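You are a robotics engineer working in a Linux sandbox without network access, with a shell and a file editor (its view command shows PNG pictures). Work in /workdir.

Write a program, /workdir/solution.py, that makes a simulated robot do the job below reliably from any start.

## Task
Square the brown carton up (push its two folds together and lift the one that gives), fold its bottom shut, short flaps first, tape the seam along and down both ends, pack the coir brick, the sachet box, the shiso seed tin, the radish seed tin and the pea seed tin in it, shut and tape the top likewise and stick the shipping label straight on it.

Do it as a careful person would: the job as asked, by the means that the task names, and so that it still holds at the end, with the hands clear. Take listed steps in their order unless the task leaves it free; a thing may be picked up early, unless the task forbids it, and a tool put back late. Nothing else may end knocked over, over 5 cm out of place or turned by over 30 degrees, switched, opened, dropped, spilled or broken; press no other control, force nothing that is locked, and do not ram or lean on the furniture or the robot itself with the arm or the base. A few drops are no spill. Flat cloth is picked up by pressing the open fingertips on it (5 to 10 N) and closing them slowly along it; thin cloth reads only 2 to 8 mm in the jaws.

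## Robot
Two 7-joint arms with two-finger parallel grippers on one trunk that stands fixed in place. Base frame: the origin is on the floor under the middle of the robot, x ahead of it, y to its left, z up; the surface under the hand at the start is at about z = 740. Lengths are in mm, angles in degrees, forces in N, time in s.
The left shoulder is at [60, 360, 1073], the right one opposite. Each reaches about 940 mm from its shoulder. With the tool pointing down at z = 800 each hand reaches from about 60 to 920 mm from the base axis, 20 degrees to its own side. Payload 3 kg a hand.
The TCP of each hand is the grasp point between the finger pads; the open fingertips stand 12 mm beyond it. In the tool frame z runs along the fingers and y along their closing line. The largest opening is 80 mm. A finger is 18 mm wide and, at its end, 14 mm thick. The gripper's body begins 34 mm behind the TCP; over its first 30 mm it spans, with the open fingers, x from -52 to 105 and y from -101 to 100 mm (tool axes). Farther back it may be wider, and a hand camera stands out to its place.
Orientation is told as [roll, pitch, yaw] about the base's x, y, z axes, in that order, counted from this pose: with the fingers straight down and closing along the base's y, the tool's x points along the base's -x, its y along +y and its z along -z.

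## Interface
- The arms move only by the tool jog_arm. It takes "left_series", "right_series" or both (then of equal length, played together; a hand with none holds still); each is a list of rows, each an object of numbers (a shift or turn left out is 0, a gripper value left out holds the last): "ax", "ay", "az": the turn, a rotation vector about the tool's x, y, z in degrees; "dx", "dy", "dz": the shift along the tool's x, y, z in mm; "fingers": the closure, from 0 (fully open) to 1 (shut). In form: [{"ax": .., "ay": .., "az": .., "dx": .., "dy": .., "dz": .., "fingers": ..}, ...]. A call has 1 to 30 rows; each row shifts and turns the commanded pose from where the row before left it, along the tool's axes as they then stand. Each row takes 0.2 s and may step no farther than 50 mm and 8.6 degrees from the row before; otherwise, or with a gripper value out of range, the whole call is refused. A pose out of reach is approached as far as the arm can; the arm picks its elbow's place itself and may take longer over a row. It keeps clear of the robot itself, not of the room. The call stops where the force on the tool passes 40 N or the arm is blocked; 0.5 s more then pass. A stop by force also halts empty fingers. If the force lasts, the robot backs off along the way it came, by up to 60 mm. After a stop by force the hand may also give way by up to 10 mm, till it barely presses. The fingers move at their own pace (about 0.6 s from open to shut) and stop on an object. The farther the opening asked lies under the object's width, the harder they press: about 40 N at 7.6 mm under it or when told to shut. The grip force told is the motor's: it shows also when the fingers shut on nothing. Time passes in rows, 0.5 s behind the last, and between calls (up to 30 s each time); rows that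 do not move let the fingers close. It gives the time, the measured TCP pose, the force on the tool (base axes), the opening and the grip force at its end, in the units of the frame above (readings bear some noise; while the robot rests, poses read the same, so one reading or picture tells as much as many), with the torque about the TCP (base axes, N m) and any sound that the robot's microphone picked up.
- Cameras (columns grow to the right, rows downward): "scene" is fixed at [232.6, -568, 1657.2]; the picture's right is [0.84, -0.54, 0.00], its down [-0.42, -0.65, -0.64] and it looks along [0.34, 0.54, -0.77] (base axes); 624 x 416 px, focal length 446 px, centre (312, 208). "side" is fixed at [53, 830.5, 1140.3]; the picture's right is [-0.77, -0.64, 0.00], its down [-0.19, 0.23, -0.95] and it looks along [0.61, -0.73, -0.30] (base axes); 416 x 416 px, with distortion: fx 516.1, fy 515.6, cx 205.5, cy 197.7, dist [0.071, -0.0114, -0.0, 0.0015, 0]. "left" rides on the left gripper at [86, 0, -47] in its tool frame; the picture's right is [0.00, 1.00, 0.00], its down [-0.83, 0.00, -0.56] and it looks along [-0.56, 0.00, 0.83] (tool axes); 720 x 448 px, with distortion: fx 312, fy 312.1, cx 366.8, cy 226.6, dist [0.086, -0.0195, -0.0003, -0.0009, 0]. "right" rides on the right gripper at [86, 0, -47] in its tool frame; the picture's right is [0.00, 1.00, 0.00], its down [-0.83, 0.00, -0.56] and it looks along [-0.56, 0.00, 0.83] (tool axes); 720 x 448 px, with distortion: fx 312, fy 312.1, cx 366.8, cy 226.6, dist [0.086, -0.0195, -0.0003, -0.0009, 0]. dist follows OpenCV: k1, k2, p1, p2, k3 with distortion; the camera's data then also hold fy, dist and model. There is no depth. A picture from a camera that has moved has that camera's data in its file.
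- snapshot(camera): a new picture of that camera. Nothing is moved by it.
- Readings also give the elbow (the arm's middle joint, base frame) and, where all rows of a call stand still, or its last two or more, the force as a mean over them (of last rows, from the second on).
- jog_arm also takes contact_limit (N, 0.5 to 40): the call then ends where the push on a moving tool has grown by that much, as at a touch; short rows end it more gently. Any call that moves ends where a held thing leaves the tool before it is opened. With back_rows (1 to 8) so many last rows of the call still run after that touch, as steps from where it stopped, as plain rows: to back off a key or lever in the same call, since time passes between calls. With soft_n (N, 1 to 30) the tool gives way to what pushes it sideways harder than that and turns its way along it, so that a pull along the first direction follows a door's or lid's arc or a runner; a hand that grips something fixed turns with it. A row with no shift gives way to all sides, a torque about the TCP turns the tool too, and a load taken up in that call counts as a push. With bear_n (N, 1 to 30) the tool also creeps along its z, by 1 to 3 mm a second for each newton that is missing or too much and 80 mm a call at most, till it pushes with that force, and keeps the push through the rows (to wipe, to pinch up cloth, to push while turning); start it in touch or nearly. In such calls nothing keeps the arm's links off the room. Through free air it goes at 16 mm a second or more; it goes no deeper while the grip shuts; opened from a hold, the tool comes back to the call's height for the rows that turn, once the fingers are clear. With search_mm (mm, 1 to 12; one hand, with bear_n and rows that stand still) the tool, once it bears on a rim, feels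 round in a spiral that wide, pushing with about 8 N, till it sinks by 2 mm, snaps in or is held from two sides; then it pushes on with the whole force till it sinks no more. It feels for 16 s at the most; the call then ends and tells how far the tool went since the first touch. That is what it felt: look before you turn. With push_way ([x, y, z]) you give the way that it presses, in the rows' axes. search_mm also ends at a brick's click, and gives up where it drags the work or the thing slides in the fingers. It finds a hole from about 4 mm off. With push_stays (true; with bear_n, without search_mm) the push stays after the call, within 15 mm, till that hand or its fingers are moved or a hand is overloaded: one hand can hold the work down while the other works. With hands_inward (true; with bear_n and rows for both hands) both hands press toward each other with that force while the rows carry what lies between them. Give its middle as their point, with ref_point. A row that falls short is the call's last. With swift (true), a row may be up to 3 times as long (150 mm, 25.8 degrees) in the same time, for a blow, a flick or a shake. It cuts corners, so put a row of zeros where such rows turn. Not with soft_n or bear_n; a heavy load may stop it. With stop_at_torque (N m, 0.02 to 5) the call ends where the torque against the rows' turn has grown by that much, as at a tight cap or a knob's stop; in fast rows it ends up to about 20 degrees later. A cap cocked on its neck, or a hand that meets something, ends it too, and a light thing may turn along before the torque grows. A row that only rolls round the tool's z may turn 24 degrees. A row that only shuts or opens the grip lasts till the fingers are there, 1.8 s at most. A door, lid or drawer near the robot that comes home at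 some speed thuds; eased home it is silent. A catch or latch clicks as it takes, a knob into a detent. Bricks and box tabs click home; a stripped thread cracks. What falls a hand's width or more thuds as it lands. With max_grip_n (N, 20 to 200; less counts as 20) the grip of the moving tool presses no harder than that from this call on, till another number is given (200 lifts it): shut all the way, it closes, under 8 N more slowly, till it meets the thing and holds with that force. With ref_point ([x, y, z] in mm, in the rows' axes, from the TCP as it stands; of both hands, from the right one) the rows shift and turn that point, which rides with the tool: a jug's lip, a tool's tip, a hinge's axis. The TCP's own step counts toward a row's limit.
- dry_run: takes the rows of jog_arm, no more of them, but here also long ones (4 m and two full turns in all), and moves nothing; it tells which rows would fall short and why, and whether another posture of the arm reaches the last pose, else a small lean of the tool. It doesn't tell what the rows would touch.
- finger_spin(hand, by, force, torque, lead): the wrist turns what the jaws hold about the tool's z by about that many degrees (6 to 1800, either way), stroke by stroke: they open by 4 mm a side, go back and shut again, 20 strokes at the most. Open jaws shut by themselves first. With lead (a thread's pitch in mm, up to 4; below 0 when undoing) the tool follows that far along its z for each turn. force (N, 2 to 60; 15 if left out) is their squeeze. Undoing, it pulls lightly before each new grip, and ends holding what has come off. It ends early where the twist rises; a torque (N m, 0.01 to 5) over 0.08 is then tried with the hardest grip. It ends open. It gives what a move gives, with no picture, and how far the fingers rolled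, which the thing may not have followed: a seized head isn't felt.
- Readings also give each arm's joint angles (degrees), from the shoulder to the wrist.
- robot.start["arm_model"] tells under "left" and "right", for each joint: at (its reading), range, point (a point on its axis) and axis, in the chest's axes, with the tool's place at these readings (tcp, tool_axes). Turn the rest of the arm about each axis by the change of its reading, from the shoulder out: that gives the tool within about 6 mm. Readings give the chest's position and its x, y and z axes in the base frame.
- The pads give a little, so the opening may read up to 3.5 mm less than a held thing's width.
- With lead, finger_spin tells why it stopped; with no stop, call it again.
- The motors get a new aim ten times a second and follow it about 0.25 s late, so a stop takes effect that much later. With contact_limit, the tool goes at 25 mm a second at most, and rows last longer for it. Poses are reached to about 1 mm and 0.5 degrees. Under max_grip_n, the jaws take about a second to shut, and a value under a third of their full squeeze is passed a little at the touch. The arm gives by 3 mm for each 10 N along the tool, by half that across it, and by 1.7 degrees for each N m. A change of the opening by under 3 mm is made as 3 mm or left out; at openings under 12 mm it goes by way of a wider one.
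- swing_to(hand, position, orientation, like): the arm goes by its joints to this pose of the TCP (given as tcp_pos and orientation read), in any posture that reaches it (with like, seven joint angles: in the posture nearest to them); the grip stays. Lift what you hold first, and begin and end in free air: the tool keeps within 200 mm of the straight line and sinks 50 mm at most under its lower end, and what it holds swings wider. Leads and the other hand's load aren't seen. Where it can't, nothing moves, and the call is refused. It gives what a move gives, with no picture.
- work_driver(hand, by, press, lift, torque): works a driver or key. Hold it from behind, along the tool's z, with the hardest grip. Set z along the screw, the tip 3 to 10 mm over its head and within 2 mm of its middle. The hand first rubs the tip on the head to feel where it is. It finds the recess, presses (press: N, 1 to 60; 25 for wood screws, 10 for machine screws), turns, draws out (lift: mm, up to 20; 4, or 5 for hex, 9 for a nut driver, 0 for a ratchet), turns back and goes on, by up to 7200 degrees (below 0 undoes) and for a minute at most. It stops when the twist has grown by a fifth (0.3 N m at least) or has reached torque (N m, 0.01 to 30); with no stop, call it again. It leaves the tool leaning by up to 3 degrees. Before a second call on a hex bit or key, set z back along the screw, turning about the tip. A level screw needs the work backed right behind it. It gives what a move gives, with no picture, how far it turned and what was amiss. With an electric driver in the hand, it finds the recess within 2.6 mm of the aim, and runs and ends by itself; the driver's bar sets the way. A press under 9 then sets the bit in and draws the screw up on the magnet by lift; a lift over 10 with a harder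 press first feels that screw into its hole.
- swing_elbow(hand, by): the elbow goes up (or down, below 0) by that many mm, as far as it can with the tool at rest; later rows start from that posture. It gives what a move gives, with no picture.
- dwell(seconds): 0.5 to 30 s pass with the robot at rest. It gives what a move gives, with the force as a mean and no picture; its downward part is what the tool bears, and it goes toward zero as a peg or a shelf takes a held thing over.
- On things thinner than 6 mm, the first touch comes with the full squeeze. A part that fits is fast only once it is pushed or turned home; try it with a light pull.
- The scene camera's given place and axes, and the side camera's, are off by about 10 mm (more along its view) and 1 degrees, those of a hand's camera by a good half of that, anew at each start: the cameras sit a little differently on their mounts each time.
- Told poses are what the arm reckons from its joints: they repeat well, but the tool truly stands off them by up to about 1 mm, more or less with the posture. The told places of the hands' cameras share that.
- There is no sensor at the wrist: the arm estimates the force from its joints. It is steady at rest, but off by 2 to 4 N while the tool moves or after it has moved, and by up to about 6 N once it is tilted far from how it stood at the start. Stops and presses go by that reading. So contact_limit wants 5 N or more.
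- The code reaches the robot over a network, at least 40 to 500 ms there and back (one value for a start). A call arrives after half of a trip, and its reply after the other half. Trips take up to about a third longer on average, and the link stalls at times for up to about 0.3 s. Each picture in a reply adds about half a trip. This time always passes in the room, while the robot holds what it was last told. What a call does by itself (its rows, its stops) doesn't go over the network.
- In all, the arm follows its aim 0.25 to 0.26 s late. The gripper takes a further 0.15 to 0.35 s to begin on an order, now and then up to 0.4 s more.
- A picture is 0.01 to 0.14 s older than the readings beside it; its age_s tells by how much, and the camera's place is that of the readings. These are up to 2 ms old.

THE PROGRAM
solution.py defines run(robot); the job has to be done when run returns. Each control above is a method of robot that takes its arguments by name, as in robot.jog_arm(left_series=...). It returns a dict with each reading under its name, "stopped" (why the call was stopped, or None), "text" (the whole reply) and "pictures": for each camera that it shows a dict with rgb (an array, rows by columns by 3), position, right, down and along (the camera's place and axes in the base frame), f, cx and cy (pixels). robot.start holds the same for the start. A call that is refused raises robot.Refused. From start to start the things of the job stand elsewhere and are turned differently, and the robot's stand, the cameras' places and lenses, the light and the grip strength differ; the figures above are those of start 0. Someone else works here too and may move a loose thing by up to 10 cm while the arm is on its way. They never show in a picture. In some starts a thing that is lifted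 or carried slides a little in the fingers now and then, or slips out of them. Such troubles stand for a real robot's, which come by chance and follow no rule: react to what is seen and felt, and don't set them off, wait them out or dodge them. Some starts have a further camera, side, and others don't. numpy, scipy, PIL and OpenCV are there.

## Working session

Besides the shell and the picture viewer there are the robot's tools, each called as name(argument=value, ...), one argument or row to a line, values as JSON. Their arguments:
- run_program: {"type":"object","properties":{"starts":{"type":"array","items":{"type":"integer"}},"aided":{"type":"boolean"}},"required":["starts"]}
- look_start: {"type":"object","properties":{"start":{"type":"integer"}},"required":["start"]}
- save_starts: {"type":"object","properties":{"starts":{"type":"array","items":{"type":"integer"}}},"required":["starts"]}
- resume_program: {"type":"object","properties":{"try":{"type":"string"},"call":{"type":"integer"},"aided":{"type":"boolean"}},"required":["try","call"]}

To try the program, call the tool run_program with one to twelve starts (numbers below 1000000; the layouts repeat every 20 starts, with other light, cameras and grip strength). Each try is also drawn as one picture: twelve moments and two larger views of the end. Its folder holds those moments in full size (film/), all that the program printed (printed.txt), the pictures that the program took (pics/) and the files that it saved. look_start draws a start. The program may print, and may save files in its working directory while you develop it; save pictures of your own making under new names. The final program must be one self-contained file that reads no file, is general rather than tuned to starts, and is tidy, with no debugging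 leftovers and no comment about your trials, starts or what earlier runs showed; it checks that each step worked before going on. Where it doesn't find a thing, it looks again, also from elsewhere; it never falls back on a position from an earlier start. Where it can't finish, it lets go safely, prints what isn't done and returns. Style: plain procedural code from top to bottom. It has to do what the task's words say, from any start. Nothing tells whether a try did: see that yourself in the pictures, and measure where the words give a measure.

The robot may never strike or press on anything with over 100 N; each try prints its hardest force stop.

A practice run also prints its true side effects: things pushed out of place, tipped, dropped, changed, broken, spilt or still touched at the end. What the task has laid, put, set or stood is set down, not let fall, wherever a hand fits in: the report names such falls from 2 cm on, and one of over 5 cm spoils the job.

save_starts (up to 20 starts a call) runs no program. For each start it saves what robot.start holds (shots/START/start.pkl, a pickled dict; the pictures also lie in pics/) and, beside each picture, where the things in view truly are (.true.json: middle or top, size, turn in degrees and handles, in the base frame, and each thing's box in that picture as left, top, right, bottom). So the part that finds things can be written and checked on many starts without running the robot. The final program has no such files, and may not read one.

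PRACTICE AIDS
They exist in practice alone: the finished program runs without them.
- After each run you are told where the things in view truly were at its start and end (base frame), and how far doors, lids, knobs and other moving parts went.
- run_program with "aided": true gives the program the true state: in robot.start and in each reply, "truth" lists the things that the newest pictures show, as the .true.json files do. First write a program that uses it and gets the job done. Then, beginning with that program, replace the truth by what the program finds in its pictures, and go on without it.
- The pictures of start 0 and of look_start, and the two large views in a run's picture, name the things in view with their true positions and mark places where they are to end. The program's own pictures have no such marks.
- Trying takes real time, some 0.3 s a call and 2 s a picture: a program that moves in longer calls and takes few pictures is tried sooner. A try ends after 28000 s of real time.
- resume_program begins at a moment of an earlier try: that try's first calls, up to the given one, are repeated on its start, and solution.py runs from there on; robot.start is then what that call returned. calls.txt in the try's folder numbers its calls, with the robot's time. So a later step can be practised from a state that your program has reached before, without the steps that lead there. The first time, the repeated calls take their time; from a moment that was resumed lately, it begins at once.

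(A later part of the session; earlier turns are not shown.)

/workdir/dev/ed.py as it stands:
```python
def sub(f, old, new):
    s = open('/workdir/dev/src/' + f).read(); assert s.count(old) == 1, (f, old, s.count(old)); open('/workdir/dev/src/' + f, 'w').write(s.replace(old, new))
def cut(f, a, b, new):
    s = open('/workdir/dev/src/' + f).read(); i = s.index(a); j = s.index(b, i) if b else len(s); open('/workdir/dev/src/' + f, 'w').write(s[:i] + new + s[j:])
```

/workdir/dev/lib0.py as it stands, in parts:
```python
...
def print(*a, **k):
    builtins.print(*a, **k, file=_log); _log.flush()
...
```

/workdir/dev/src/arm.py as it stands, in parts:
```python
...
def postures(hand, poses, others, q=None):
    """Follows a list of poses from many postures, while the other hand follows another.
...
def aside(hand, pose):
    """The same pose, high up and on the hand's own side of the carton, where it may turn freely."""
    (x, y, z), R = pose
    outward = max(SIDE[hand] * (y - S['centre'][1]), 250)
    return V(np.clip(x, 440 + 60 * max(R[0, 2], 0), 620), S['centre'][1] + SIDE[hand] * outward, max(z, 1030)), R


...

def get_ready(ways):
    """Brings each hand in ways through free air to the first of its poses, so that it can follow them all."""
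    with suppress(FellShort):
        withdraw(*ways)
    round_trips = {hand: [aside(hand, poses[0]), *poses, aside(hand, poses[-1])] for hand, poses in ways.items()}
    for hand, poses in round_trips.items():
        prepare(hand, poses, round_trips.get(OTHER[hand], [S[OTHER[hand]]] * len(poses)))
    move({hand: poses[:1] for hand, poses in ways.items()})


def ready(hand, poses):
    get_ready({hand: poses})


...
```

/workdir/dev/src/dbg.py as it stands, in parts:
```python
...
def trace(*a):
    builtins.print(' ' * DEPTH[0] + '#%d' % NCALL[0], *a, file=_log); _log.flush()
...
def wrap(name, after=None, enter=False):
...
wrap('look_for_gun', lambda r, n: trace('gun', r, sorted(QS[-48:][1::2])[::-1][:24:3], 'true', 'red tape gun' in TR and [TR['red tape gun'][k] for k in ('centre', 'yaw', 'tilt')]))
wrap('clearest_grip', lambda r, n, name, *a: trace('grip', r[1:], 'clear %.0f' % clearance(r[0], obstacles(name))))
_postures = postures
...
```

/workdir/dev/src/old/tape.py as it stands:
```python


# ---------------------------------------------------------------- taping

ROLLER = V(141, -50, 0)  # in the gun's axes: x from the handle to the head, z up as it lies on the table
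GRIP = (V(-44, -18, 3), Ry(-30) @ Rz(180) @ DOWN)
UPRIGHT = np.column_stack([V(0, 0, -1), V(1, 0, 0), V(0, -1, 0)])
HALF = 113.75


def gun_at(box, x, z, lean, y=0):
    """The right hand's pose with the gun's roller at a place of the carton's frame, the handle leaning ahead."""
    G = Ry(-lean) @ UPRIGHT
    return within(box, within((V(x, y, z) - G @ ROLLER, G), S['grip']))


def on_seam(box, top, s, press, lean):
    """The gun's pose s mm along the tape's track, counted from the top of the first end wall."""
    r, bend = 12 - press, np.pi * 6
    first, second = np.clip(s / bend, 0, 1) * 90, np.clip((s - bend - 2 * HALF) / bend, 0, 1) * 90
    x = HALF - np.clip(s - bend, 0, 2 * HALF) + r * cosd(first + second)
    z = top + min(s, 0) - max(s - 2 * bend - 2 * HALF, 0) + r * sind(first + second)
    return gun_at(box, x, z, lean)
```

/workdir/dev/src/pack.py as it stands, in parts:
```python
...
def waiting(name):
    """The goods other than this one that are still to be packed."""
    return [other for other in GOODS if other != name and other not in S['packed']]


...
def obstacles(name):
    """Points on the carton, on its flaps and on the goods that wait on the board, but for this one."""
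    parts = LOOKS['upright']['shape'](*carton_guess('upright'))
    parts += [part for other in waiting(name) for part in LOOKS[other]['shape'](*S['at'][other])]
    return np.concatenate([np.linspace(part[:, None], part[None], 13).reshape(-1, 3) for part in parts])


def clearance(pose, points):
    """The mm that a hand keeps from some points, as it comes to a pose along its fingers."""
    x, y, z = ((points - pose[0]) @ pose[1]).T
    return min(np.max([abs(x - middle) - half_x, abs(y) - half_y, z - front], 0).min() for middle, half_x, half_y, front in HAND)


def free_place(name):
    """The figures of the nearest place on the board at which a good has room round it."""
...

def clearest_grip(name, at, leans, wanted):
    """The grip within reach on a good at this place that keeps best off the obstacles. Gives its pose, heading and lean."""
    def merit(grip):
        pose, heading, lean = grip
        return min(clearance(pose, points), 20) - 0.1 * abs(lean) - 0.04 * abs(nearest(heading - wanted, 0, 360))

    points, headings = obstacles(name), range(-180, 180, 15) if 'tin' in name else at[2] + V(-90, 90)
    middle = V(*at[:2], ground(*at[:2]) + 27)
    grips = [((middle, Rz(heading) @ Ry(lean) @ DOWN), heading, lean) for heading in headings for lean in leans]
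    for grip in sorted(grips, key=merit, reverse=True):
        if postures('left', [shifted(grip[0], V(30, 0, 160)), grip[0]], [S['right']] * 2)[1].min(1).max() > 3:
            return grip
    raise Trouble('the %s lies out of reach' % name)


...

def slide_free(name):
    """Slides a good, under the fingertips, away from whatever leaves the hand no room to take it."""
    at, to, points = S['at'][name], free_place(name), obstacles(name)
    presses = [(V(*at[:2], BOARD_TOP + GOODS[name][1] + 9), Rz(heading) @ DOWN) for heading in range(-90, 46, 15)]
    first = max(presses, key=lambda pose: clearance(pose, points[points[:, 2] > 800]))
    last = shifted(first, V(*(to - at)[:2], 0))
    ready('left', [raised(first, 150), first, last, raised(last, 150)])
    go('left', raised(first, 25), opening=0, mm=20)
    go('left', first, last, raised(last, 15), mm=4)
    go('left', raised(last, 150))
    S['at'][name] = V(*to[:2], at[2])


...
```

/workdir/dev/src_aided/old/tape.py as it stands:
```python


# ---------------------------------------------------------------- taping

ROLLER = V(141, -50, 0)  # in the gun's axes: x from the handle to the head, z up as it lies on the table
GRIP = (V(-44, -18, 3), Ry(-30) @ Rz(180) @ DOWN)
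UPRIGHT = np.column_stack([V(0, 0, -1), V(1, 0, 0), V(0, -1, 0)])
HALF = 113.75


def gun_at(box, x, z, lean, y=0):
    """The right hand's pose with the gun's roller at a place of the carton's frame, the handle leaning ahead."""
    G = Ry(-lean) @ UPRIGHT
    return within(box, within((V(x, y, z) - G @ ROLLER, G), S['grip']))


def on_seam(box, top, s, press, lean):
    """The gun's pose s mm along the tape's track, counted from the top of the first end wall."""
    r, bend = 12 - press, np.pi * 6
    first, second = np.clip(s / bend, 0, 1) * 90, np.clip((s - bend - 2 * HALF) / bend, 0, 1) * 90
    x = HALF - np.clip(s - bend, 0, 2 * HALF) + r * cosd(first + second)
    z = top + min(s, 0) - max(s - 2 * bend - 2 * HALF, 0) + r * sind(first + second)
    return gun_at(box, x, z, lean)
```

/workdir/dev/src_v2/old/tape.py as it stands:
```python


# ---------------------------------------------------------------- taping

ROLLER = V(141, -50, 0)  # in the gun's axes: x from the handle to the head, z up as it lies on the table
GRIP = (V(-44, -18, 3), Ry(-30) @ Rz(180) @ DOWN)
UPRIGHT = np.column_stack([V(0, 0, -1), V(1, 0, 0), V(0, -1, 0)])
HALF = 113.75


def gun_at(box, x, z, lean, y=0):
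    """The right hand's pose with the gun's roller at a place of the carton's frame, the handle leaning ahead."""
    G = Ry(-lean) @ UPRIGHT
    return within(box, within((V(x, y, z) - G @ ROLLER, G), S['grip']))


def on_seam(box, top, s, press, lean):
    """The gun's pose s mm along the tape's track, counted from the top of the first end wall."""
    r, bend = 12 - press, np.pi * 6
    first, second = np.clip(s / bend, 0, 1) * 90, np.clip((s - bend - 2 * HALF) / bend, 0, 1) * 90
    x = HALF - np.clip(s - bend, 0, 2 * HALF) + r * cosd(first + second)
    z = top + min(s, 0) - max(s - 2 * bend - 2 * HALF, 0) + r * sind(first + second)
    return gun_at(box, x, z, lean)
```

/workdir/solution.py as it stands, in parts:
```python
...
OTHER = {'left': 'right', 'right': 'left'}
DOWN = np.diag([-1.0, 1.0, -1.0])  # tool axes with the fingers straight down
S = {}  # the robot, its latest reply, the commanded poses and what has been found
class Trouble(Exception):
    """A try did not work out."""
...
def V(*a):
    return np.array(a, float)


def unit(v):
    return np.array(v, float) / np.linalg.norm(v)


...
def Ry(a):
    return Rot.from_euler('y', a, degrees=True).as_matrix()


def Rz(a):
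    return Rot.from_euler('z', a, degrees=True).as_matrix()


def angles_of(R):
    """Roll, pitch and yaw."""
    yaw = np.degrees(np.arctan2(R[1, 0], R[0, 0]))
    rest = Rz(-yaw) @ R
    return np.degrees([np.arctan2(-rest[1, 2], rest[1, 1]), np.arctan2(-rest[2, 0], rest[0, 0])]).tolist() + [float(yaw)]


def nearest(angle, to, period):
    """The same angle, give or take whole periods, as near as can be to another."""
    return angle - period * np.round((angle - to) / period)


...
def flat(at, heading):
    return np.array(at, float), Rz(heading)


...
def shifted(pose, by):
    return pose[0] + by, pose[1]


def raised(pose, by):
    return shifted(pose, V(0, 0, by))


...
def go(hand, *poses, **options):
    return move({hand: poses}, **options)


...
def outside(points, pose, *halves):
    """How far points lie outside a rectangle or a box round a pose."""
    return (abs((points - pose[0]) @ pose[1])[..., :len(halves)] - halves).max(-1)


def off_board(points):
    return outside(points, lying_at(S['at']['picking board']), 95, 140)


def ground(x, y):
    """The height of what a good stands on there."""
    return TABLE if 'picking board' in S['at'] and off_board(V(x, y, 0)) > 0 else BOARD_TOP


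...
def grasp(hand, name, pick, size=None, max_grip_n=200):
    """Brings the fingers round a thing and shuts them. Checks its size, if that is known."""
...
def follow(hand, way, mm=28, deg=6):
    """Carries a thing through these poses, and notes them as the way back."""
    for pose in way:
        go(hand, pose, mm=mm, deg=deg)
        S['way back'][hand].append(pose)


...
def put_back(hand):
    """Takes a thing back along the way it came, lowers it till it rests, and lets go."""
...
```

```bash
cd /workdir/dev/src; cat tape.py
```

```text
# ---------------------------------------------------------------- keeping the tape gun at hand

# The gun's axes: x from the handle to the head, z up as it lies on the table.
ROLL, ROLLER = V(36.4, 9.6, 0), V(141, -50, 0)
GRIP = (V(-44, -18, 3), Ry(-30) @ Rz(180) @ DOWN)
ON_ITS_HEAD = np.column_stack([V(0, 0, -1), V(1, 0, 0), V(0, -1, 0)])
GUN_PARTS = [block((-152.5, -22.5), (-28, -7), (-14.5, 14)), drum(*ROLL[:2], (-23, 25), 53), drum(*ROLLER[:2], (-23, 25), 12.5)[::3]]
GUN_MARKS = [block(range(-145, -30, 22), (-17.5,), (0,)), disc(*ROLL, 42)[::2], ROLLER + block((0,), (0,), (-12, 12))]  # within them
GUN_RESTS = [(GUN_MIDDLE, 0, 0), (786, -7, 90), (767.5, -2.5, 180), (789, -21.3, 270)]  # its middle's height, its pitch and its roll
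FEEDER = block((-20, 92), (-60, 60), (FEEDER_TOP,))


def on_gun(figures, grip):
    return within(lying_at(figures, GUN_MIDDLE), grip)


def gun_at(box, x, z, lean):
    """The right hand's pose with the gun's roller over the carton's middle line and the handle leaning outward."""
    G = Ry(lean) @ ON_ITS_HEAD
    return within(box, within((V(x, 0, z) - G @ ROLLER, G), GRIP))


def clear_of_feeder(gun, margin):
    """The nearest place for the gun at which the hand that takes it keeps off the label and its feeder."""
    for step in range(13):
        moved = gun + V(-3 * step, 4 * step, np.clip(-gun[2], -2 * step, 2 * step))
        x, y = on_gun(moved, flat(V(-44, -120, 0), 0))[0][:2] - S['at']['label'][:2] + V(margin, -margin)
        if y > 68 or x < -62 or (y > 50 and x < -38):
            break
    return moved


def drag_gun(to):
    """Slides the gun over the table by the end of its handle. The hand stands as upright as the arm allows, to clear the label."""
    def way_for(gun):
        return [raised(on_gun(gun, tail), up) for up in (250, 170, 0)] + [last, raised(last, 100)]

    nearness = np.interp(min(to[0], S['at']['tape gun'][0]), (450, 525), (1, 0))
    tail = V(14 * nearness - 138, -18, 15), Ry(20 * nearness) @ DOWN
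    last = on_gun(to, tail)
    way = approach('right', 'tape gun', 44, way_for)
    look_closely('right', 'tape gun', way[2])
    reach_round('right', 'tape gun', way[2])
    set_opening(['right'], 0)
    go('right', last, mm=8, deg=3)
    set_opening(['right'], 44)
    go('right', raised(last, 50), raised(last, 170))
    find('right', 'tape gun', to, [snap('right')])


def gun_is_free():
    return np.array_equal(clear_of_feeder(S['at']['tape gun'], -1), S['at']['tape gun'])


def fallen(parts, x, y, heading, z, pitch, roll):
    """Parts of the gun where it has come to rest."""
    return laid([part @ (Ry(pitch) @ Rx(roll)).T for part in parts], x, y, heading, z)


def likely_falls(rest, guess, views):
    """The few places and headings at which the gun, in one of its rests, falls on its colours."""
    def score(heading):
        marks = zip(fallen(GUN_MARKS, 0, 0, heading, *rest), ('red', 'red to orange', 'red to orange'), (2, 2, 1))
        return sum(weight * sample(likeness(view, colour) * view['seen'], project(view, grid[:, None] + points)).mean(1)
                   for points, colour, weight in marks for view in views)

    grid, headings = plan_grid(guess, 240, 8).reshape(-1, 3), range(-180, 180, 8)
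    places = np.vstack([grid + V(0, 0, heading) for heading in headings])
    return [V(*at, *rest) for at in best_few(places, np.concatenate([score(heading) for heading in headings]))]


def look_for_gun():
    """Looks over the table's right side for the gun, and then from round where it seems to be. Gives its six figures."""
    look = dict(shape=lambda *figures: fallen(GUN_PARTS, *figures), colour='red to orange', clear=0.55,
                spread=V(20, 20, 10, 10, 8, 20))
    hiding = LOOKS[S['form']]['shape'](*carton_guess(S['form'])) + laid([FEEDER], *S['at']['label'])
    middle = gun = V(*S['at']['label'][:2], 0) + V(0, 180, 0)
    views = []
    for viewpoints in VIEWPOINTS[:3], VIEWPOINTS[:4]:
        views += [past(hiding, view) for view in look_round({'right': gun}, viewpoints, min(middle[0] + 60, 660))['right']]
        starts = [start for rest in GUN_RESTS for start in likely_falls(rest, middle, views)]
        quality, gun = max((fit(look, fit(look, start, views)[1], views) for start in starts), key=lambda found: found[0])
    if quality < FITS:
        raise Trouble('the gun has fallen out of sight')
    return V(*gun[:2], nearest(gun[2], 0, 360), *gun[3:])


def lay_gun_over(gun):
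    """Takes the gun by its roll where it stands on edge, and lets it down on its side in the open."""
    grip = place(Ry(-15) @ DOWN, V(0, 0, 28), fallen([ROLL], 0, 0, 0, *gun[3:])[0])
    berth, edge = lying_at(V(*S['at']['label'][:2], 15) + V(-60, 270, 0)), V(0, -25, TABLE)
    pick, put = within(lying_at(gun), grip), within(berth, within(place(Rx(38), edge, edge), grip))
    way = [raised(pick, 160), raised(put, 170), raised(put, 20)]
    ready('right', [way[0], pick, *way, put])
    go('right', raised(pick, 45), opening=80, mm=20)
    grasp('right', 'tape gun', pick, 52)
    follow('right', way)
    go('right', raised(put, -4), mm=3, contact_limit=10)
    release('right', 80)
    go('right', shifted(put, -60 * put[1][:, 2]), mm=6)
    go('right', raised(S['right'], 130))


def pull_off_prop(gun):
    """Hooks the fingertips behind the raised edge of the gun's roll, and draws it away from what it leans on."""
    rim = fallen(GUN_PARTS, *gun)[1]
    top = rim[np.argmax(rim[:, 2])]
    way = unit((rim[np.argmin(rim[:, 2])] - top) * V(1, 1, 0))
    first = (top - 45 * way, Rz(nearest(np.degrees(np.arctan2(way[1], way[0])), -30, 180)) @ DOWN)
    last = shifted(first, 110 * way)
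    ready('right', [raised(first, 150), first, last, raised(last, 150)])
    go('right', raised(first, 50), opening=0, mm=20)
    go('right', raised(first, -8), mm=4, contact_limit=10)
    go('right', raised(last, S['right'][0][2] - top[2]), mm=6)
    go('right', raised(last, 150), mm=20)


def crowding(points):
    """How deep points reach, in all, into a margin round the carton, the feeder and the leaflet."""
    carton = outside(points, flat(S['centre'], S['heading']), HALF_LENGTH, HALF_WIDTH, S['top'] + 50)
    feeder = outside(points, within(lying_at(S['at']['label']), flat(V(36, 0, 0), 0)), 56, 60, FEEDER_TOP)
    leaflet = S['at']['label'][0] + 180 + 0.4 * (points[:, 2] - TABLE) - points[:, 0]
    return np.maximum(24 - np.minimum.reduce([carton, feeder, leaflet]), 0).sum()


def gun_berth(side, heading):
    """The gun's figures as it lies between the carton and the feeder, with its side plate below (1) or on top (-1)."""
    if heading % 360:
        return V(*S['at']['label'][:2], heading) + V(-45, 185 - 18 * side, 0)
    return clear_of_feeder(S['gun home'], 3) + V(0, 0, heading)


def slide_gun(gun, side):
    """Slides the gun to a berth by the least crowded way: by its handle if it lies free on its plate, else under the fingertips."""
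    def cost(path):
        spots = np.vstack([np.linspace(a, b, 8) for a, b in zip(path, path[1:])])
        points = [part for at in spots for part in fallen(GUN_MARKS, *at, *gun[3:]) + laid([disc(*grip[:2], 860, 80)[::6]], *at)]
        return crowding(np.vstack(points)) + 0.3 * abs(np.diff(path, axis=0)).sum()

    def merit(way):
        cameras = np.array([at + R @ V(100, 0, -45) for at, R in way])
        return min(postures('right', way[::2], [S['left']] * 6)[1].min(1).max(), 8) - 0.1 * crowding(cameras)

    led = side > 0 and not crowding(np.vstack(laid([block((-50,), (-35, 0), (GUN_MIDDLE,)), disc(-50, -18, 860, 80)], *gun[:3])))
    grip, turns = (V(-50, -18, 17), (0, 180)) if led else (V(36, 0, 37), (-90, 90))
    ends = [gun_berth(side, nearest(heading, gun[2], 360)) for heading in (0, 180)]
    detours = np.random.default_rng(0).normal(0, (45, 35, 20), (120, 3))
    start, halt, end = min([[gun[:3], (gun[:3] + end) / 2 + detour, end] for end in ends for detour in detours], key=cost)
    path = np.vstack([np.linspace(start, halt, 6), np.linspace(halt, end, 6)[1:]])
    way = max([[within(lying_at(at, gun[3]), (grip, Rz(turn) @ DOWN)) for at in path] for turn in turns], key=merit)
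    ready('right', [raised(way[0], 200), *way[::2], raised(way[-1], 200)])
    go('right', raised(way[0], 50), opening=44 if led else 70, mm=20)
    if led:
        reach_round('right', 'tape gun', way[0])
        set_opening(['right'], 0)
    elif not go('right', raised(way[0], -12), mm=3, contact_limit=10):
        raise Trouble('the fingertips did not meet the gun')
    go('right', *[raised(pose, S['right'][0][2] - pose[0][2] - 5 * (not led)) for pose in way], mm=8, deg=3)
    set_opening(['right'], 44 if led else 70)
    go('right', raised(way[-1], 50), raised(way[-1], 200), mm=20)


def by_the_tail(gun, side, slope):
    """The right hand's pose on the end of the gun's handle, while that slopes up from the head on the table."""
    at = V(150, -18 * side, 0) + Ry(slope) @ V(-278, 0, 25 + 4 * side)
    return within(lying_at(gun, TABLE), (at, Ry(np.interp(slope, (0, 80), (15 * side + 5, -36))) @ Rz(90 - 90 * side) @ DOWN))


def turn_gun(gun, side):
    """Lets the gun swing down from a light grip on its handle's end, and lays it in its place on its side plate."""
    home = gun_berth(1, 0)
    rise = [by_the_tail(gun, side, slope) for slope in range(0, 81, 10)]
    fall = [raised(by_the_tail(home, 1, 62), 45)] + [by_the_tail(home, 1, slope) for slope in np.linspace(62, 0, 8)]
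    if side > 0 or abs(gun[2]) < 90:
        turns = [[rise[-1], (between(rise[-1], fall[0], 0.5)[0], Rz(heading) @ DOWN), fall[0]] for heading in (-90, 90)]
        rise.append(max(turns, key=lambda way: postures('right', way, [S['left']] * 3)[1].min(1).max())[1])
    ready('right', [raised(rise[0], 200), *rise, *fall])
    go('right', raised(rise[0], 45), opening=44, mm=20)
    grasp('right', 'tape gun', rise[0], 22, max_grip_n=20)
    follow('right', rise[1:] + fall, mm=12, deg=4)
    release('right', 44)
    go('right', raised(fall[-1], 50), raised(fall[-1], 170), max_grip_n=200)


def recover_gun():
    """Does the next thing needed to get the fallen gun back on its side plate, near its place."""
    gun = look_for_gun()
    side, tilt = np.sign(cosd(gun[5])), abs(nearest(gun[5], 0, 180))
    if tilt > 60:
        lay_gun_over(gun)
    elif tilt > 18:
        pull_off_prop(gun)
    elif (abs(gun[:4] - V(*gun_berth(side, nearest(0, gun[2], 180)), GUN_MIDDLE)) > V(30, 16, 15, 6)).any():
        slide_gun(gun, side)
    elif side < 0 or abs(gun[2]) > 90:
        turn_gun(gun, side)
    else:
        S['at']['tape gun'] = gun[:3]
        drag_gun(gun_berth(1, 0))
        S['astray'].remove('tape gun')


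def return_gun():
    """Brings the gun back to its place, if it has been dropped or left elsewhere."""
    achieve(lambda: 'tape gun' not in S['astray'], recover_gun, 10)
    achieve(lambda: np.linalg.norm((S['at']['tape gun'] - S['gun home']) * V(1, 1, 1.3)) < 36, lambda: drag_gun(S['gun home']))


# ---------------------------------------------------------------- taping

def feel_for(pose_at, toward):
    """Closes the gap between the roller and the carton till the gun pushes on it, and by 3 mm more. Gives the gap reached."""
    for i, gap in enumerate(np.arange(9, -13, -1.5)):
        go('right', *[pose_at(gap)] * 4, mm=5)
        if i == 1:
            free = force('right')
        if i > 1 and (free - force('right')) @ toward > 2.5:
            go('right', pose_at(gap - 3), mm=2)
            settle()
            return gap - 3
    raise Trouble('the roller touched nothing')


def roll_tape(box):
    """Rolls tape on to the end wall, from below up to its edge, and on along the seam past its middle."""
    top, wall = S['top'], HALF_LENGTH + 12
    go('right', gun_at(box, 140, top - 30, 48), mm=10)
    x = wall + feel_for(lambda gap: gun_at(box, wall + gap, top - 30, 48), box[1] @ V(-1, 0, 0))
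    go('right', gun_at(box, x, top - 56, 48), mm=5)
    go('right', gun_at(box, x, top - 2, 48), mm=5)
    go('right', gun_at(box, x + 13, top + 5, 48), gun_at(box, wall, top + 28, 34), gun_at(box, 105, top + 28, 20), mm=10, deg=4)
    z = top + 12 + feel_for(lambda gap: gun_at(box, 105, top + 12 + gap, 20), V(0, 0, -1))
    go('right', gun_at(box, 110, z, 20), gun_at(box, -10, z, 20), mm=6)
    go('right', gun_at(box, -5, top + 40, 20), gun_at(box, 100, top + 60, 30), mm=15, deg=4)


def tape_half():
    """Holds the flaps shut with the left hand and tapes the half of the seam that lies to the right, and its end wall."""
    return_gun()
    achieve(gun_is_free, lambda: drag_gun(clear_of_feeder(S['at']['tape gun'], 3)))
    set_carton(WORKING)
    box, top = find_carton(), S['top']
    hold = within(box, place(Ry(-10) @ DOWN, V(9, 0, 12), V(-50, 0, top)))
    ready('left', [raised(hold, 120), raised(hold, -8)])
    make_sure_of_carton()
    go('left', raised(hold, 80), raised(hold, 20), opening=80, mm=8)
    go('left', raised(hold, -7.5), opening=64, mm=4)
    S['flaps'][LONG] = 90

    def way_for(gun):
        pick = on_gun(gun, GRIP)
        out = shifted(pick, V(max(455 - pick[0][0], 0), 0, 0))  # nearer than this, the arm cannot fold to pass its shoulder
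        there = [pick, raised(out, 100), (V(box[0][0] + 50, gun[1] - 60, 1030), Rz(-90) @ GRIP[1]), gun_at(box, 170, top + 10, 48)]
        stroke = [gun_at(box, x, top + z, lean)
                  for x, z, lean in ((130, -56, 48), (130, 0, 48), (105, 12, 20), (-10, 12, 20), (100, 60, 30))]
        return [raised(out, 250), raised(out, 110)] + there + stroke + there[::-1]

    S['load']['right'] = [GRIP[1].T @ (at - GRIP[0]) for at in (V(36, 10, 0), V(115, -35, 0))]
    pick, *to_carton = approach('right', 'tape gun', 44, way_for)[2:6]
    if not gun_is_free():
        raise Trouble('the gun lies too near the feeder')
    take('right', 'tape gun', pick, 22)
    follow('right', to_carton)
    roll_tape(box)
    put_back('right')
    go('left', raised(hold, 30), mm=8)
    go('left', raised(hold, 120))


def taped_share(line, views):
    """The share of a line on the carton, given in its axes, that shows redder than the card to either side."""
    points = S['centre'] + (line[:, None] + np.outer((-44, -34, -17, -8, 44, 34, 17, 8), (0, 1, 0))) @ Rz(S['heading']).T
    colours = np.log(np.maximum([sample(cv2.GaussianBlur(view['rgb'], (0, 0), 0.8), project(view, points)) for view in views], 1))
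    redness = (colours[..., 0] - colours[..., 1]).reshape(len(views), -1, 2, 2).mean(3)
    return ((redness[..., 1] - redness[..., 0]).max(0) > 0.04).mean()


def half_is_taped():
    return (flaps(LONG).min() > 60 and taped_share(block(range(0, 101, 10), (0,), (S['top'],)), S['views']) > 0.9
            and taped_share(block((HALF_LENGTH,), (0,), S['top'] - V(10, 20, 30, 40)), S['views'][1:]) > 0.7)


def bare_half_is_next():
    find_carton()
    right, left = (taped_share(block(side * np.arange(30, 101, 10), (0,), (S['top'],)), S['views']) for side in (1, -1))
    return left > right


def tape_seam():
    achieve(half_is_taped, tape_half)
    return_gun()
    achieve(bare_half_is_next, turn_carton_round)
    achieve(half_is_taped, tape_half)
    return_gun()
```

```bash
cd /workdir/dev; cp -r src src_v3; python3 - <<'E'
from ed import *
cut('pack.py', 'def clearest_grip', 'def slide_free', '''def grips(name, at, leans, wanted):
    """The grips on a good at this place, as pose, heading and lean; first those that keep best off the obstacles."""
    def merit(grip):
        pose, heading, lean = grip
        return min(clearance(pose, points), 20) - 0.1 * abs(lean) - 0.04 * abs(nearest(heading - wanted, 0, 360))

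    points, headings = obstacles(name), range(-180, 180, 15) if 'tin' in name else at[2] + V(-90, 90)
    middle = V(*at[:2], ground(*at[:2]) + 27)
    found = [((middle, Rz(heading) @ Ry(lean) @ DOWN), heading, lean) for heading in headings for lean in leans]
    return sorted(found, key=merit, reverse=True)


def way_to_board(name, to):
    """The clearest way within reach that takes a good from the table, out from under the carton's flaps, to a place on the board."""
    outward = V(*S['at'][name][:2], 0) - S['centre']
    outward = unit(outward) * np.clip(310 - np.linalg.norm(outward), 0, 80)
    for pick, heading, lean in grips(name, S['at'][name], (-26, -13, 0, 13, 26), -60):
        near, put = shifted(pick, -50 * pick[1][:, 2]), grips(name, to, [lean], heading)[0][0]
        way = [pick, near, shifted(near, outward), shifted(near, outward + V(0, 0, 110)), raised(put, 150), put]
        if can_follow('left', way[3::-1] + way[1:]):
            return way
    raise Trouble('the %s lies out of reach' % name)


def fetch(name):
    """Takes a good from the table and sets it down on the board."""
    to = free_place(name)
    pick, near, clear, high, over, put = way_to_board(name, to)
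    ready('left', [high, clear, near, pick, near, clear, high, over, put])
    go('left', clear, opening=80, mm=20)
    go('left', near, mm=8)
    grasp('left', name, pick)
    follow('left', [near, clear, high, over])
    S['way back']['left'] = [put, over]
    put_back('left')
    S['at'][name] = to


''')
sub('arm.py', '''def get_ready(ways):''', '''def round_trip(hand, poses):
    return [aside(hand, poses[0]), *poses, aside(hand, poses[-1])]


def can_follow(hand, poses):
    """Whether an arm has a posture for the whole way through these poses, while the other stays where it is."""
    return postures(hand, round_trip(hand, poses), [S[OTHER[hand]]] * (len(poses) + 2))[1].min(1).max() > 3


def get_ready(ways):''')
sub('arm.py', "{hand: [aside(hand, poses[0]), *poses, aside(hand, poses[-1])] for hand, poses in ways.items()}", "{hand: round_trip(hand, poses) for hand, poses in ways.items()}")
sub('dbg.py', "wrap('clearest_grip', lambda r, n, name, *a: trace('grip', r[1:], 'clear %.0f' % clearance(r[0], obstacles(name))))", "wrap('way_to_board', lambda r, n, name, *a: trace('grip', np.round(angles_of(r[0][1] @ DOWN)), np.round(angles_of(r[-1][1] @ DOWN)), 'clear %.0f %.0f' % (clearance(r[0], obstacles(name)), clearance(r[-1], obstacles(name)))))")
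E
./mk.sh final; cp /workdir/solution.py /tmp/new.py; cp final_v3.py /tmp/old.py
cat > f1.py <<'E'
import sys, glob, pickle, re, time, numpy as np
sys.path.insert(0, '/tmp')
import new as N, old as O
from new import *
np.set_printoptions(precision=0, suppress=True, linewidth=200)
model = pickle.load(open('/workdir/shots/0/start.pkl', 'rb'))['arm_model']
def states():
    for d in sorted(glob.glob('/workdir/runs/14[025]_start*')):
        for m in re.finditer(r'^#(\d+) pack (.*) t=', open(d + '/log.txt').read(), re.M):
            n = int(m[1]); f = [f for f in sorted(glob.glob(d + '/p*l_approach.pkl')) if int(f.split('/p')[-1][:4]) > n][0]
            yield d, m[2], f
def load(f):
    p = pickle.load(open(f, 'rb'))
    for M in (N, O):
        M.S.clear(); M.S.update(pickle.loads(pickle.dumps(p['S']))); M.S.update(reply=p['reply'], model=model, upturned={})
def lee(M, way):
    t = round_trip('left', way); return M.postures('left', t, [S['right']] * len(t))[1].min(1).max()
if __name__ == '__main__':
    rng = np.random.default_rng(int(sys.argv[1])); sts = list(states()); t0 = time.time(); k = 0; bad = 0
    while time.time() - t0 < 200:
        d, name, f = sts[rng.integers(len(sts))]; load(f)
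        a, b = S['at'][name][:2], S['centre'][:2]
        at = V(*(a + (b - a) * rng.uniform() + rng.normal(0, 35, 2)), rng.uniform(-180, 180) if rng.uniform() < .3 else S['at'][name][2] + rng.normal(0, 20))
        if off_board(at) < -10 or outside(V(*at[:2], 0), flat(S['centre'], S['heading']), 100, 75) < 30: continue
        if min(np.linalg.norm(S['at'][o][:2] - at[:2]) for o in waiting(name) + ['label']) < 60: continue
        N.S['at'][name] = O.S['at'][name] = at; k += 1
        to = free_place(name); pts = obstacles(name)
        try:
            pick, h, l = O.clearest_grip(name, at, (-26, -13, 0, 13, 26), -60); put = O.clearest_grip(name, to, [l], h)[0]
            near = shifted(pick, -50 * pick[1][:, 2]); clear = shifted(near, 80 * unit(pick[0] * V(1, 1, 0) - S['centre'])); way = [near, clear, raised(clear, 110), raised(put, 150)]
            old = (lee(O, way[-2::-1] + [pick] + way + [put]), clearance(pick, pts), clearance(put, pts))
        except O.Trouble: old = (-99, -99, -99)
        t1 = time.time()
        try:
            w = way_to_board(name, to); nw = (lee(N, w[3::-1] + w[1:]), clearance(w[0], pts), clearance(w[-1], pts), *angles_of(w[0][1] @ DOWN)[1:])
        except N.Trouble: nw = (-99, -99, -99)
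        if old[0] < 3 or min(old[1:]) < 0 or nw[0] < 3 or min(nw[1:3]) < 0:
            print(d[-3:], name[:5], at, 'loc', Rz(-S['heading'])[:2, :2] @ (at[:2] - b), 'old', V(*old), 'new', V(*nw), '%.1fs' % (time.time() - t1), flush=True)
    print('cases', k)
E
export OMP_NUM_THREADS=1; python3 f1.py 1 > /tmp/a.txt & python3 f1.py 2 > /tmp/b.txt; wait; cat /tmp/a.txt /tmp/b.txt
```

```text
ok
709 coir  [454. 156.  20.] loc [-252.  117.] old [21. -5. 21.] new [ 21.  -5.  21.  -0. -70.] 0.4s
708 sache [ 450. -122. -103.] loc [ -19. -111.] old [ 30. -21.  17.] new [ 30. -21.  17.  -0. -13.] 0.6s
707 pea s [351. 311. -29.] loc [-290.   81.] old [ -0.  54. 122.] new [  6.  54. 122.  -0. -60.] 0.4s
712 radis [572.  18. -88.] loc [-70. 106.] old [ 35. -13.  23.] new [  35.  -13.   23.  -26. -135.] 0.5s
716 coir  [565. 177.  47.] loc [-102.  105.] old [ 34. -19.  21.] new [ 34. -19.  21.  -0. -43.] 0.5s
709 coir  [471.  99.  63.] loc [-198.   90.] old [12. -1.  6.] new [ 12.  -1.   6. -26. -27.] 0.5s
716 sache [562. 179. -85.] loc [-104.  106.] old [ 30. -21.  21.] new [ 30. -21.  21.  -0.   5.] 0.5s
707 sache [517. 221.  75.] loc [-117.  145.] old [ 23. -21.  21.] new [ 23. -21.  21.  -0. -15.] 0.4s
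700 shiso [615.  71.  18.] loc [-19. 109.] old [ 35. -12.  44.] new [  35.  -12.   44.  -26. -135.] 0.5s
708 sache [506. 126. -78.] loc [-170.   93.] old [ 31. -22.  17.] new [ 31. -22.  17.  -0.  12.] 0.4s
713 coir  [388. 251. -78.] loc [-280.   95.] old [-10.  16.   6.] new [  5.   5.  13. -13.  12.] 1.0s
710 coir  [531. 247. 149.] loc [-139.   31.] old [ 27. -20.  12.] new [  27.  -20.   12.   13. -121.] 0.6s
709 coir  [435. 204.  12.] loc [-300.  135.] old [14. -7. 13.] new [ 18.  -7.  13. -13. -78.] 0.4s
717 coir  [ 542.  199. -144.] loc [-164.  140.] old [28.  7. -8.] new [ 28.   7.  -8. -26. -54.] 0.5s
704 coir  [523. 184. -18.] loc [-131.   86.] old [ 36. -12.  -8.] new [  36.  -12.   -8.  -26. -108.] 0.4s
714 shiso [625.  81. -64.] loc [-30. 111.] old [ 35. -10.  43.] new [  35.  -10.   43.  -26. -135.] 0.5s
709 pea s [573.  37.   2.] loc [-76. 125.] old [35. -3. 61.] new [  35.   -3.   61.  -26. -135.] 0.5s
807 radis [518. 178. -20.] loc [-76. 116.] old [35. -7. 85.] new [  35.   -7.   85.  -26. -135.] 0.5s
713 sache [525. 126.  48.] loc [-94. 118.] old [ 23. -22.  21.] new [ 23. -22.  21.  -0. -42.] 0.4s
711 sache [618.  72. -63.] loc [-52. 122.] old [ 32. -13.   6.] new [  32.  -13.    6.  -26. -153.] 0.5s
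706 coir  [552. 306.  35.] loc [-193.  178.] old [40. -8. 21.] new [ 40.  -8.  21.  -0. -55.] 0.4s
705 radis [ 522.  201. -135.] loc [-87. 115.] old [35. -6. 77.] new [  35.   -6.   77.  -26. -135.] 0.5s
701 sache [506. 253. 108.] loc [-193.  146.] old [22. -6. 13.] new [ 22.  -6.  13. -13.  18.] 0.4s
704 radis [457. 130. 162.] loc [-132.    4.] old [ 22. -21.  21.] new [ 22. -21.  21.  -0. -75.] 0.5s
713 coir  [447. 150.  47.] loc [-166.   72.] old [ 6. -4.  6.] new [  6.  -4.   6. -26. -43.] 0.5s
706 coir  [603. 278.  78.] loc [-138.  196.] old [32. -9.  6.] new [ 32.  -9.   6. -26. -12.] 0.5s
707 coir  [436. 276.  76.] loc [-212.  118.] old [ 1. -8.  6.] new [  8. -19.  13. -13. -14.] 0.9s
701 sache [494. 176.  86.] loc [-144.   86.] old [ 25. -22.  20.] new [ 25. -22.  20.  -0.  -4.] 0.5s
701 coir  [579. 235.  65.] loc [-135.  183.] old [18. -7.  6.] new [ 18.  -7.   6. -26. -25.] 0.6s
708 coir  [599.  93. -84.] loc [-85. 141.] old [ 27. -22.  17.] new [ 27. -22.  17.  -0.   6.] 0.5s
700 radis [ 571.  137. -106.] loc [-96. 119.] old [35. -6. 78.] new [  35.   -6.   78.  -26. -135.] 0.5s
707 coir  [428. 229.  60.] loc [-182.   81.] old [-0. -9.  6.] new [ 22. -20.  13.  13. -30.] 0.7s
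719 sache [ 572.  202. -144.] loc [-138.  157.] old [ 36. -12.  13.] new [ 36. -12.  13. -26. -54.] 0.4s
719 sache [506. 141.  50.] loc [-139.   67.] old [ 25. -21.  14.] new [ 25. -21.  14.  -0. -40.] 0.5s
710 sache [651. 242.  58.] loc [-54. 120.] old [ 38. -20.  16.] new [ 38. -20.  16. -13. -32.] 0.5s
717 sache [559. 182.  39.] loc [-140.  140.] old [ 32. -17.  13.] new [ 32. -17.  13. -26. -51.] 0.5s
702 radis [462. 150.  -3.] loc [-159.   48.] old [ 8. -5. 56.] new [  8.  -5.  56. -26. -45.] 0.5s
704 coir  [487. 188. -39.] loc [-159.   61.] old [ 26. -20.  21.] new [  26.  -20.   21.   -0. -129.] 0.5s
704 coir  [472. 158. -28.] loc [-145.   30.] old [ 24. -22.  21.] new [  24.  -22.   21.   -0. -118.] 0.5s
708 sache [ 570.  159. -121.] loc [-153.  163.] old [30. -9. 17.] new [ 30.  -9.  17.  -0. -31.] 0.5s
705 coir  [412. 321.  76.] loc [-257.  107.] old [-4. 22.  6.] new [  6.   9.  13. -13. -14.] 0.8s
704 shiso [502. 173.  -1.] loc [-135.   65.] old [ 31. -22.  21.] new [ 31. -22.  21.  -0. -60.] 0.5s
701 sache [507. 193. 105.] loc [-148.  107.] old [ 29. -21.  17.] new [ 29. -21.  17.  -0.  15.] 0.5s
717 coir  [614. 134.  27.] loc [-67. 147.] old [ 23. -18.  21.] new [ 23. -18.  21.  -0. -63.] 0.5s
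716 coir  [562. 191. -64.] loc [-114.  112.] old [ 32. -22.  21.] new [ 32. -22.  21.  -0.  26.] 0.5s
715 coir  [650.  89.  38.] loc [ -3. 139.] old [ 26. -22.  21.] new [ 26. -22.  21.  -0. -52.] 0.5s
807 coir  [424. 223.  87.] loc [-179.   72.] old [ 22. -20.  13.] new [ 22. -20.  13.  13.  -3.] 0.5s
709 sache [520.  72.  27.] loc [-144.  111.] old [27. -7. 13.] new [ 27.  -7.  13. -26. -63.] 0.5s
704 pea s [486. 161.  -1.] loc [-137.   46.] old [ 27. -21.  31.] new [ 27. -21.  31.  -0. -60.] 0.5s
710 coir  [581. 359. -55.] loc [-189.  142.] old [ 39. -10.  13.] new [  39.  -10.   13.  -13. -145.] 0.5s
711 sache [688. 151. -96.] loc [-66. 227.] old [-6. 22.  6.] new [26.  9. 13. 13. -6.] 0.9s
714 shiso [628.  78. -54.] loc [-25. 111.] old [ 34. -10.  43.] new [  34.  -10.   43.  -26. -135.] 0.5s
702 radis [507. 165.  70.] loc [-139.   90.] old [26. -8. 32.] new [ 26.  -8.  32. -26. -75.] 0.5s
702 radis [581. 130. -17.] loc [-63. 121.] old [34. -4. 56.] new [  34.   -4.   56.  -26. -135.] 0.5s
713 coir  [440. 113.  56.] loc [-143.   42.] old [ 13. -21.  21.] new [ 13. -21.  21.  -0. -34.] 0.5s
716 sache [592. 173. -47.] loc [-80. 124.] old [35. -3. 13.] new [  35.   -3.   13.  -26. -137.] 0.6s
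701 shiso [463. 138.  34.] loc [-135.   38.] old [ 24. -22.  21.] new [ 24. -22.  21.  -0. -60.] 0.5s
705 coir  [425. 228.  67.] loc [-177.   56.] old [ 14. -22.  21.] new [ 14. -22.  21.  -0. -23.] 0.5s
700 coir  [562. 308.  19.] loc [-232.  224.] old [40. -8. 21.] new [ 39.  -8.  21.  -0. -71.] 0.4s
716 coir  [596. 185.  59.] loc [-88. 133.] old [ 28. -22.  21.] new [ 28. -22.  21.  -0. -31.] 0.5s
719 sache [557. 172.  30.] loc [-127.  125.] old [ 25. -21.  14.] new [ 25. -21.  14.  -0. -60.] 0.4s
707 coir  [363. 232.  83.] loc [-228.   34.] old [-22.  -2.   6.] new [ 12. -18.  13.  13.  -7.] 1.2s
cases 207
714 sache [ 598.  109. -118.] loc [-72. 110.] old [ 41. -19.  21.] new [ 41. -19.  21.  -0. -28.] 0.5s
707 coir  [478. 237.  77.] loc [-154.  123.] old [ 15. -22.  21.] new [ 15. -22.  21.  -0. -13.] 0.5s
706 sache [589. 174. -15.] loc [-69. 118.] old [ 38. -15.  13.] new [  38.  -15.   13.  -26. -105.] 0.5s
702 sache [555. 188.  38.] loc [-127.  140.] old [ 23. -20.  20.] new [ 23. -20.  20.  -0. -52.] 0.4s
713 sache [434. 134.  41.] loc [-162.   57.] old [ 5. -2. 13.] new [  5.  -2.  13. -26. -49.] 0.4s
709 coir  [519.  59. -39.] loc [-136.   98.] old [ 16. -14.   6.] new [  16.  -14.    6.  -26. -129.] 0.5s
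712 coir  [560. 103. -20.] loc [-145.  151.] old [27. -0. 13.] new [  27.   -0.   13.  -13. -110.] 0.5s
707 coir  [477. 223.  54.] loc [-144.  113.] old [ 15. -21.  21.] new [ 15. -21.  21.  -0. -36.] 0.5s
706 radis [612. 136.  -8.] loc [-22. 109.] old [ 35. -10.  41.] new [  35.  -10.   41.  -26. -135.] 0.5s
719 sache [580. 203.  45.] loc [-134.  163.] old [ 25. -11.  14.] new [ 25. -11.  14.  -0. -45.] 0.4s
717 coir  [ 514.  151. -156.] loc [-147.   86.] old [ 24. -14.  -8.] new [ 24. -14.  -8. -26. -66.] 0.5s
714 pea s [615.  84. -22.] loc [-38. 105.] old [ 36. -15.  88.] new [  36.  -15.   88.  -26. -135.] 0.5s
702 radis [599. 114.  69.] loc [-39. 123.] old [34. -3. 56.] new [  34.   -3.   56.  -26. -135.] 0.5s
702 coir  [641. 221.  57.] loc [-92. 225.] old [29. -8. 11.] new [ 30.  -8.  11.  26. -33.] 0.5s
715 shiso [655.  59.  52.] loc [ 27. 124.] old [21. -3. 27.] new [  21.   -3.   27.  -26. -135.] 0.6s
704 pea s [436. 128.  57.] loc [-144.  -14.] old [ 18. -22.  60.] new [ 18. -22.  60.  -0. -60.] 0.5s
717 pea s [463. 124.   0.] loc [-159.   30.] old [ 9. -4. 66.] new [  9.  -4.  66. -26. -45.] 0.4s
706 shiso [605. 151.  22.] loc [-38. 115.] old [35. -8. 28.] new [  35.   -8.   28.  -26. -135.] 0.5s
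702 coir  [557. 142. 150.] loc [-92. 109.] old [ 12. -12.  11.] new [  12.  -12.   11.  -26. -120.] 0.6s
807 shiso [507. 201. -11.] loc [-102.  125.] old [35. -2. 40.] new [  35.   -2.   40.  -26. -105.] 0.5s
706 sache [503. 185.  -1.] loc [-135.   63.] old [ 29. -18.  13.] new [ 29. -18.  13. -26. -91.] 0.5s
704 coir  [530. 233.  20.] loc [-164.  123.] old [31. 18. -8.] new [ 31.  18.  -8. -26. -70.] 0.5s
704 coir  [492. 206. -23.] loc [-168.   77.] old [35. -9. -8.] new [  35.   -9.   -8.  -26. -113.] 0.4s
712 sache [587.  20. -53.] loc [-64. 118.] old [35. -9. 12.] new [  35.   -9.   12.  -26. -143.] 0.5s
717 radis [471. 126. -20.] loc [-155.   39.] old [11. -8. 34.] new [ 11.  -8.  34. -26. -45.] 0.6s
717 coir  [547. 149.  -2.] loc [-123.  108.] old [37. -0. -8.] new [ 37.  -0.  -8. -26. -92.] 0.4s
706 sache [563. 217.  18.] loc [-118.  129.] old [ 38. -13.  13.] new [ 38. -13.  13. -26. -72.] 0.5s
719 coir  [539. 233.  30.] loc [-187.  148.] old [31. -5. 21.] new [ 31.  -5.  21.  -0. -60.] 0.4s
715 coir  [622. 138.  22.] loc [-58. 151.] old [ 30. -18.  14.] new [ 30. -18.  14. -13. -68.] 0.4s
705 radis [461. 213.  -1.] loc [-136.   79.] old [23. -9. 33.] new [ 23.  -9.  33. -26. -90.] 0.5s
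705 coir  [462. 272.  70.] loc [-187.  113.] old [ 21. -20.  21.] new [ 21. -20.  21.  -0. -20.] 0.4s
711 shiso [613.  71. -16.] loc [-50. 117.] old [33. -9. 16.] new [  33.   -9.   16.  -26. -135.] 0.6s
700 coir  [564. 243.  32.] loc [-183.  182.] old [39. -3. 21.] new [ 39.  -3.  21.  -0. -58.] 0.4s
714 coir  [601. 139.  53.] loc [-93. 130.] old [ 39. -19.  21.] new [ 39. -19.  21.  -0. -37.] 0.5s
708 sache [469. 127. -91.] loc [-195.   65.] old [ 26. -20.  17.] new [ 26. -20.  17.  -0.  -1.] 0.4s
714 coir  [ 581.  133. -156.] loc [-103.  111.] old [ 39. -22.  21.] new [ 39. -22.  21.  -0. -66.] 0.5s
706 coir  [584. 188. 165.] loc [-84. 122.] old [38. -8.  6.] new [  38.   -8.    6.  -26. -105.] 0.5s
712 coir  [ 549.   68. -129.] loc [-127.  119.] old [ 36. -19.  13.] new [ 36. -19.  13.  13. -39.] 0.5s
716 radis [580. 165. -12.] loc [-77. 110.] old [35. -9. 61.] new [  35.   -9.   61.  -26. -135.] 0.5s
807 pea s [421. 206.  49.] loc [-162.   63.] old [ 4. -3. 77.] new [  4.  -3.  77. -26. -60.] 0.5s
710 sache [600. 356.  90.] loc [-172.  158.] old [38. -9. 13.] new [ 38.  -9.  13. -13.   0.] 0.4s
708 coir  [585.  79. 123.] loc [-83. 121.] old [35. -7.  6.] new [  35.   -7.    6.  -26. -147.] 0.5s
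701 sache [512. 214. 150.] loc [-161.  125.] old [27. -2. 13.] new [  27.   -2.   13.  -13. -120.] 0.5s
702 radis [536. 160. -16.] loc [-115.  108.] old [35. -7. 32.] new [  35.   -7.   32.  -26. -105.] 0.5s
712 radis [591.   3. -24.] loc [-46. 110.] old [ 35. -10.  23.] new [  35.  -10.   23.  -26. -135.] 0.5s
709 coir  [465.  38.  44.] loc [-157.   44.] old [13. -6.  6.] new [ 13.  -6.   6. -26. -46.] 0.5s
702 radis [498. 152. -24.] loc [-136.   75.] old [ 23. -18.  32.] new [ 23. -18.  32. -26. -75.] 0.5s
714 coir  [594. 256.  52.] loc [-185.  204.] old [40. -7. 21.] new [ 40.  -7.  21.  -0. -38.] 0.4s
708 sache [ 530.  137. -146.] loc [-163.  119.] old [ 20. -14.   6.] new [ 20. -14.   6. -26. -56.] 0.5s
713 coir  [477. 159.  29.] loc [-153.  100.] old [ 7. -3.  6.] new [  7.  -3.   6. -26. -61.] 0.5s
807 coir  [467. 201.  11.] loc [-134.   91.] old [  3. -12.   6.] new [ 15. -22.  21.  -0. -79.] 0.8s
711 pea s [531. 117. 166.] loc [-138.   86.] old [36. -4. 72.] new [ 36.  -4.  72. -26. -90.] 0.5s
715 pea s [577. 117.   9.] loc [-66. 106.] old [ 35. -12.  69.] new [  35.  -12.   69.  -26. -135.] 0.5s
701 sache [502. 170. 106.] loc [-134.   88.] old [ 29. -22.  17.] new [ 29. -22.  17.  -0.  16.] 0.5s
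704 coir  [500. 196.  88.] loc [-156.   77.] old [ 29. -22.  21.] new [ 29. -22.  21.  -0.  -2.] 0.5s
701 coir  [532. 269.  69.] loc [-191.  170.] old [23. -2. 17.] new [ 23.  -2.  17.  -0. -21.] 0.5s
701 sache [525. 175. -80.] loc [-123.  108.] old [ 25. -22.  17.] new [ 25. -22.  17.  -0.  10.] 0.5s
714 coir  [588. 176.  87.] loc [-130.  145.] old [ 37. -22.  21.] new [ 37. -22.  21.  -0.  -3.] 0.5s
707 sache [478. 233.  68.] loc [-152.  124.] old [ 23. -22.  21.] new [ 23. -22.  21.  -0. -22.] 0.5s
715 radis [616. 105.  -7.] loc [-30. 124.] old [35. -3. 50.] new [  35.   -3.   50.  -26. -135.] 0.5s
716 sache [565. 265.  60.] loc [-167.  165.] old [30. -9. 21.] new [ 30.  -9.  21.  -0. -30.] 0.5s
701 shiso [484. 160.  22.] loc [-138.   69.] old [ 13. -14.  30.] new [ 13. -14.  30. -26. -90.] 0.6s
700 coir  [602. 117. -79.] loc [-63. 127.] old [ 32. -22.  21.] new [ 32. -22.  21.  -0.  11.] 0.5s
807 coir  [525. 190.  89.] loc [-88. 128.] old [ 15. -22.  21.] new [ 15. -22.  21.  -0.  -1.] 0.5s
705 coir  [444. 220. 106.] loc [-159.   66.] old [ 19. -22.  21.] new [ 19. -22.  21.  -0.  16.] 0.5s
714 sache [494. 107.  13.] loc [-141.   33.] old [ 30. -22.  21.] new [ 30. -22.  21.  -0. -77.] 0.5s
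713 shiso [534. 103.  17.] loc [-68. 109.] old [ 22. -12.  33.] new [  22.  -12.   33.  -26. -135.] 0.6s
702 shiso [422. 247.  -2.] loc [-257.   85.] old [-4. 21. 20.] new [ 17.  15.  21.  -0. -60.] 0.8s
700 shiso [597.  89.   8.] loc [-44. 107.] old [ 35. -13.  44.] new [  35.  -13.   44.  -26. -135.] 0.5s
710 sache [692. 291.  71.] loc [-62. 183.] old [ 30. -16.  13.] new [ 30. -16.  13.  13. -19.] 0.5s
706 coir  [569. 190.  53.] loc [-95. 112.] old [ 39. -21.  21.] new [ 39. -21.  21.  -0. -37.] 0.5s
713 coir  [443. 130. 113.] loc [-153.   56.] old [ 13. -20.  21.] new [ 13. -20.  21.  -0.  23.] 0.5s
712 coir  [625. -12. -70.] loc [-17. 121.] old [ 28. -22.  18.] new [ 28. -22.  18.  -0.  20.] 0.5s
709 sache [559.  80.  26.] loc [-122.  145.] old [ 27. -15.  13.] new [ 27. -15.  13. -26. -64.] 0.5s
705 coir  [424. 197. 108.] loc [-155.   35.] old [ 14. -22.  21.] new [ 14. -22.  21.  -0.  18.] 0.5s
715 coir  [644.  97.  23.] loc [-13. 140.] old [ 27. -20.  15.] new [ 27. -20.  15.  13. -67.] 0.5s
714 shiso [576. 129.   1.] loc [-98. 107.] old [ 38. -10.  36.] new [  38.  -10.   36.  -26. -105.] 0.5s
807 sache [495. 201.  79.] loc [-114.  115.] old [ 23. -21.  21.] new [ 23. -21.  21.  -0. -11.] 0.5s
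714 coir  [557. 308.  22.] loc [-248.  211.] old [40. -7. 21.] new [ 40.  -7.  21.  -0. -68.] 0.4s
716 sache [582. 197.  59.] loc [-105.  133.] old [ 30. -21.  21.] new [ 30. -21.  21.  -0. -31.] 0.4s
707 pea s [395. 205. 148.] loc [-182.   44.] old [-7. 14. 86.] new [  7.   2. 132. -26. -90.] 1.2s
711 sache [649.  97. -78.] loc [-51. 162.] old [19. -5.  6.] new [  19.   -5.    6.  -26. -168.] 0.4s
719 sache [512. 237. -72.] loc [-205.  137.] old [28. -4. 21.] new [28. -4. 21. -0. 18.] 0.5s
700 coir  [562. 281.  43.] loc [-212.  206.] old [39. -8. 21.] new [ 39.  -8.  21.  -0. -47.] 0.4s
714 coir  [544. 347.  15.] loc [-286.  227.] old [39. -1. 21.] new [ 39.  -1.  21.  -0. -75.] 0.4s
711 coir  [ 610.  112. -106.] loc [-87. 142.] old [ 37. -21.   8.] new [ 37. -21.   8.  -0. -16.] 0.5s
cases 212
```

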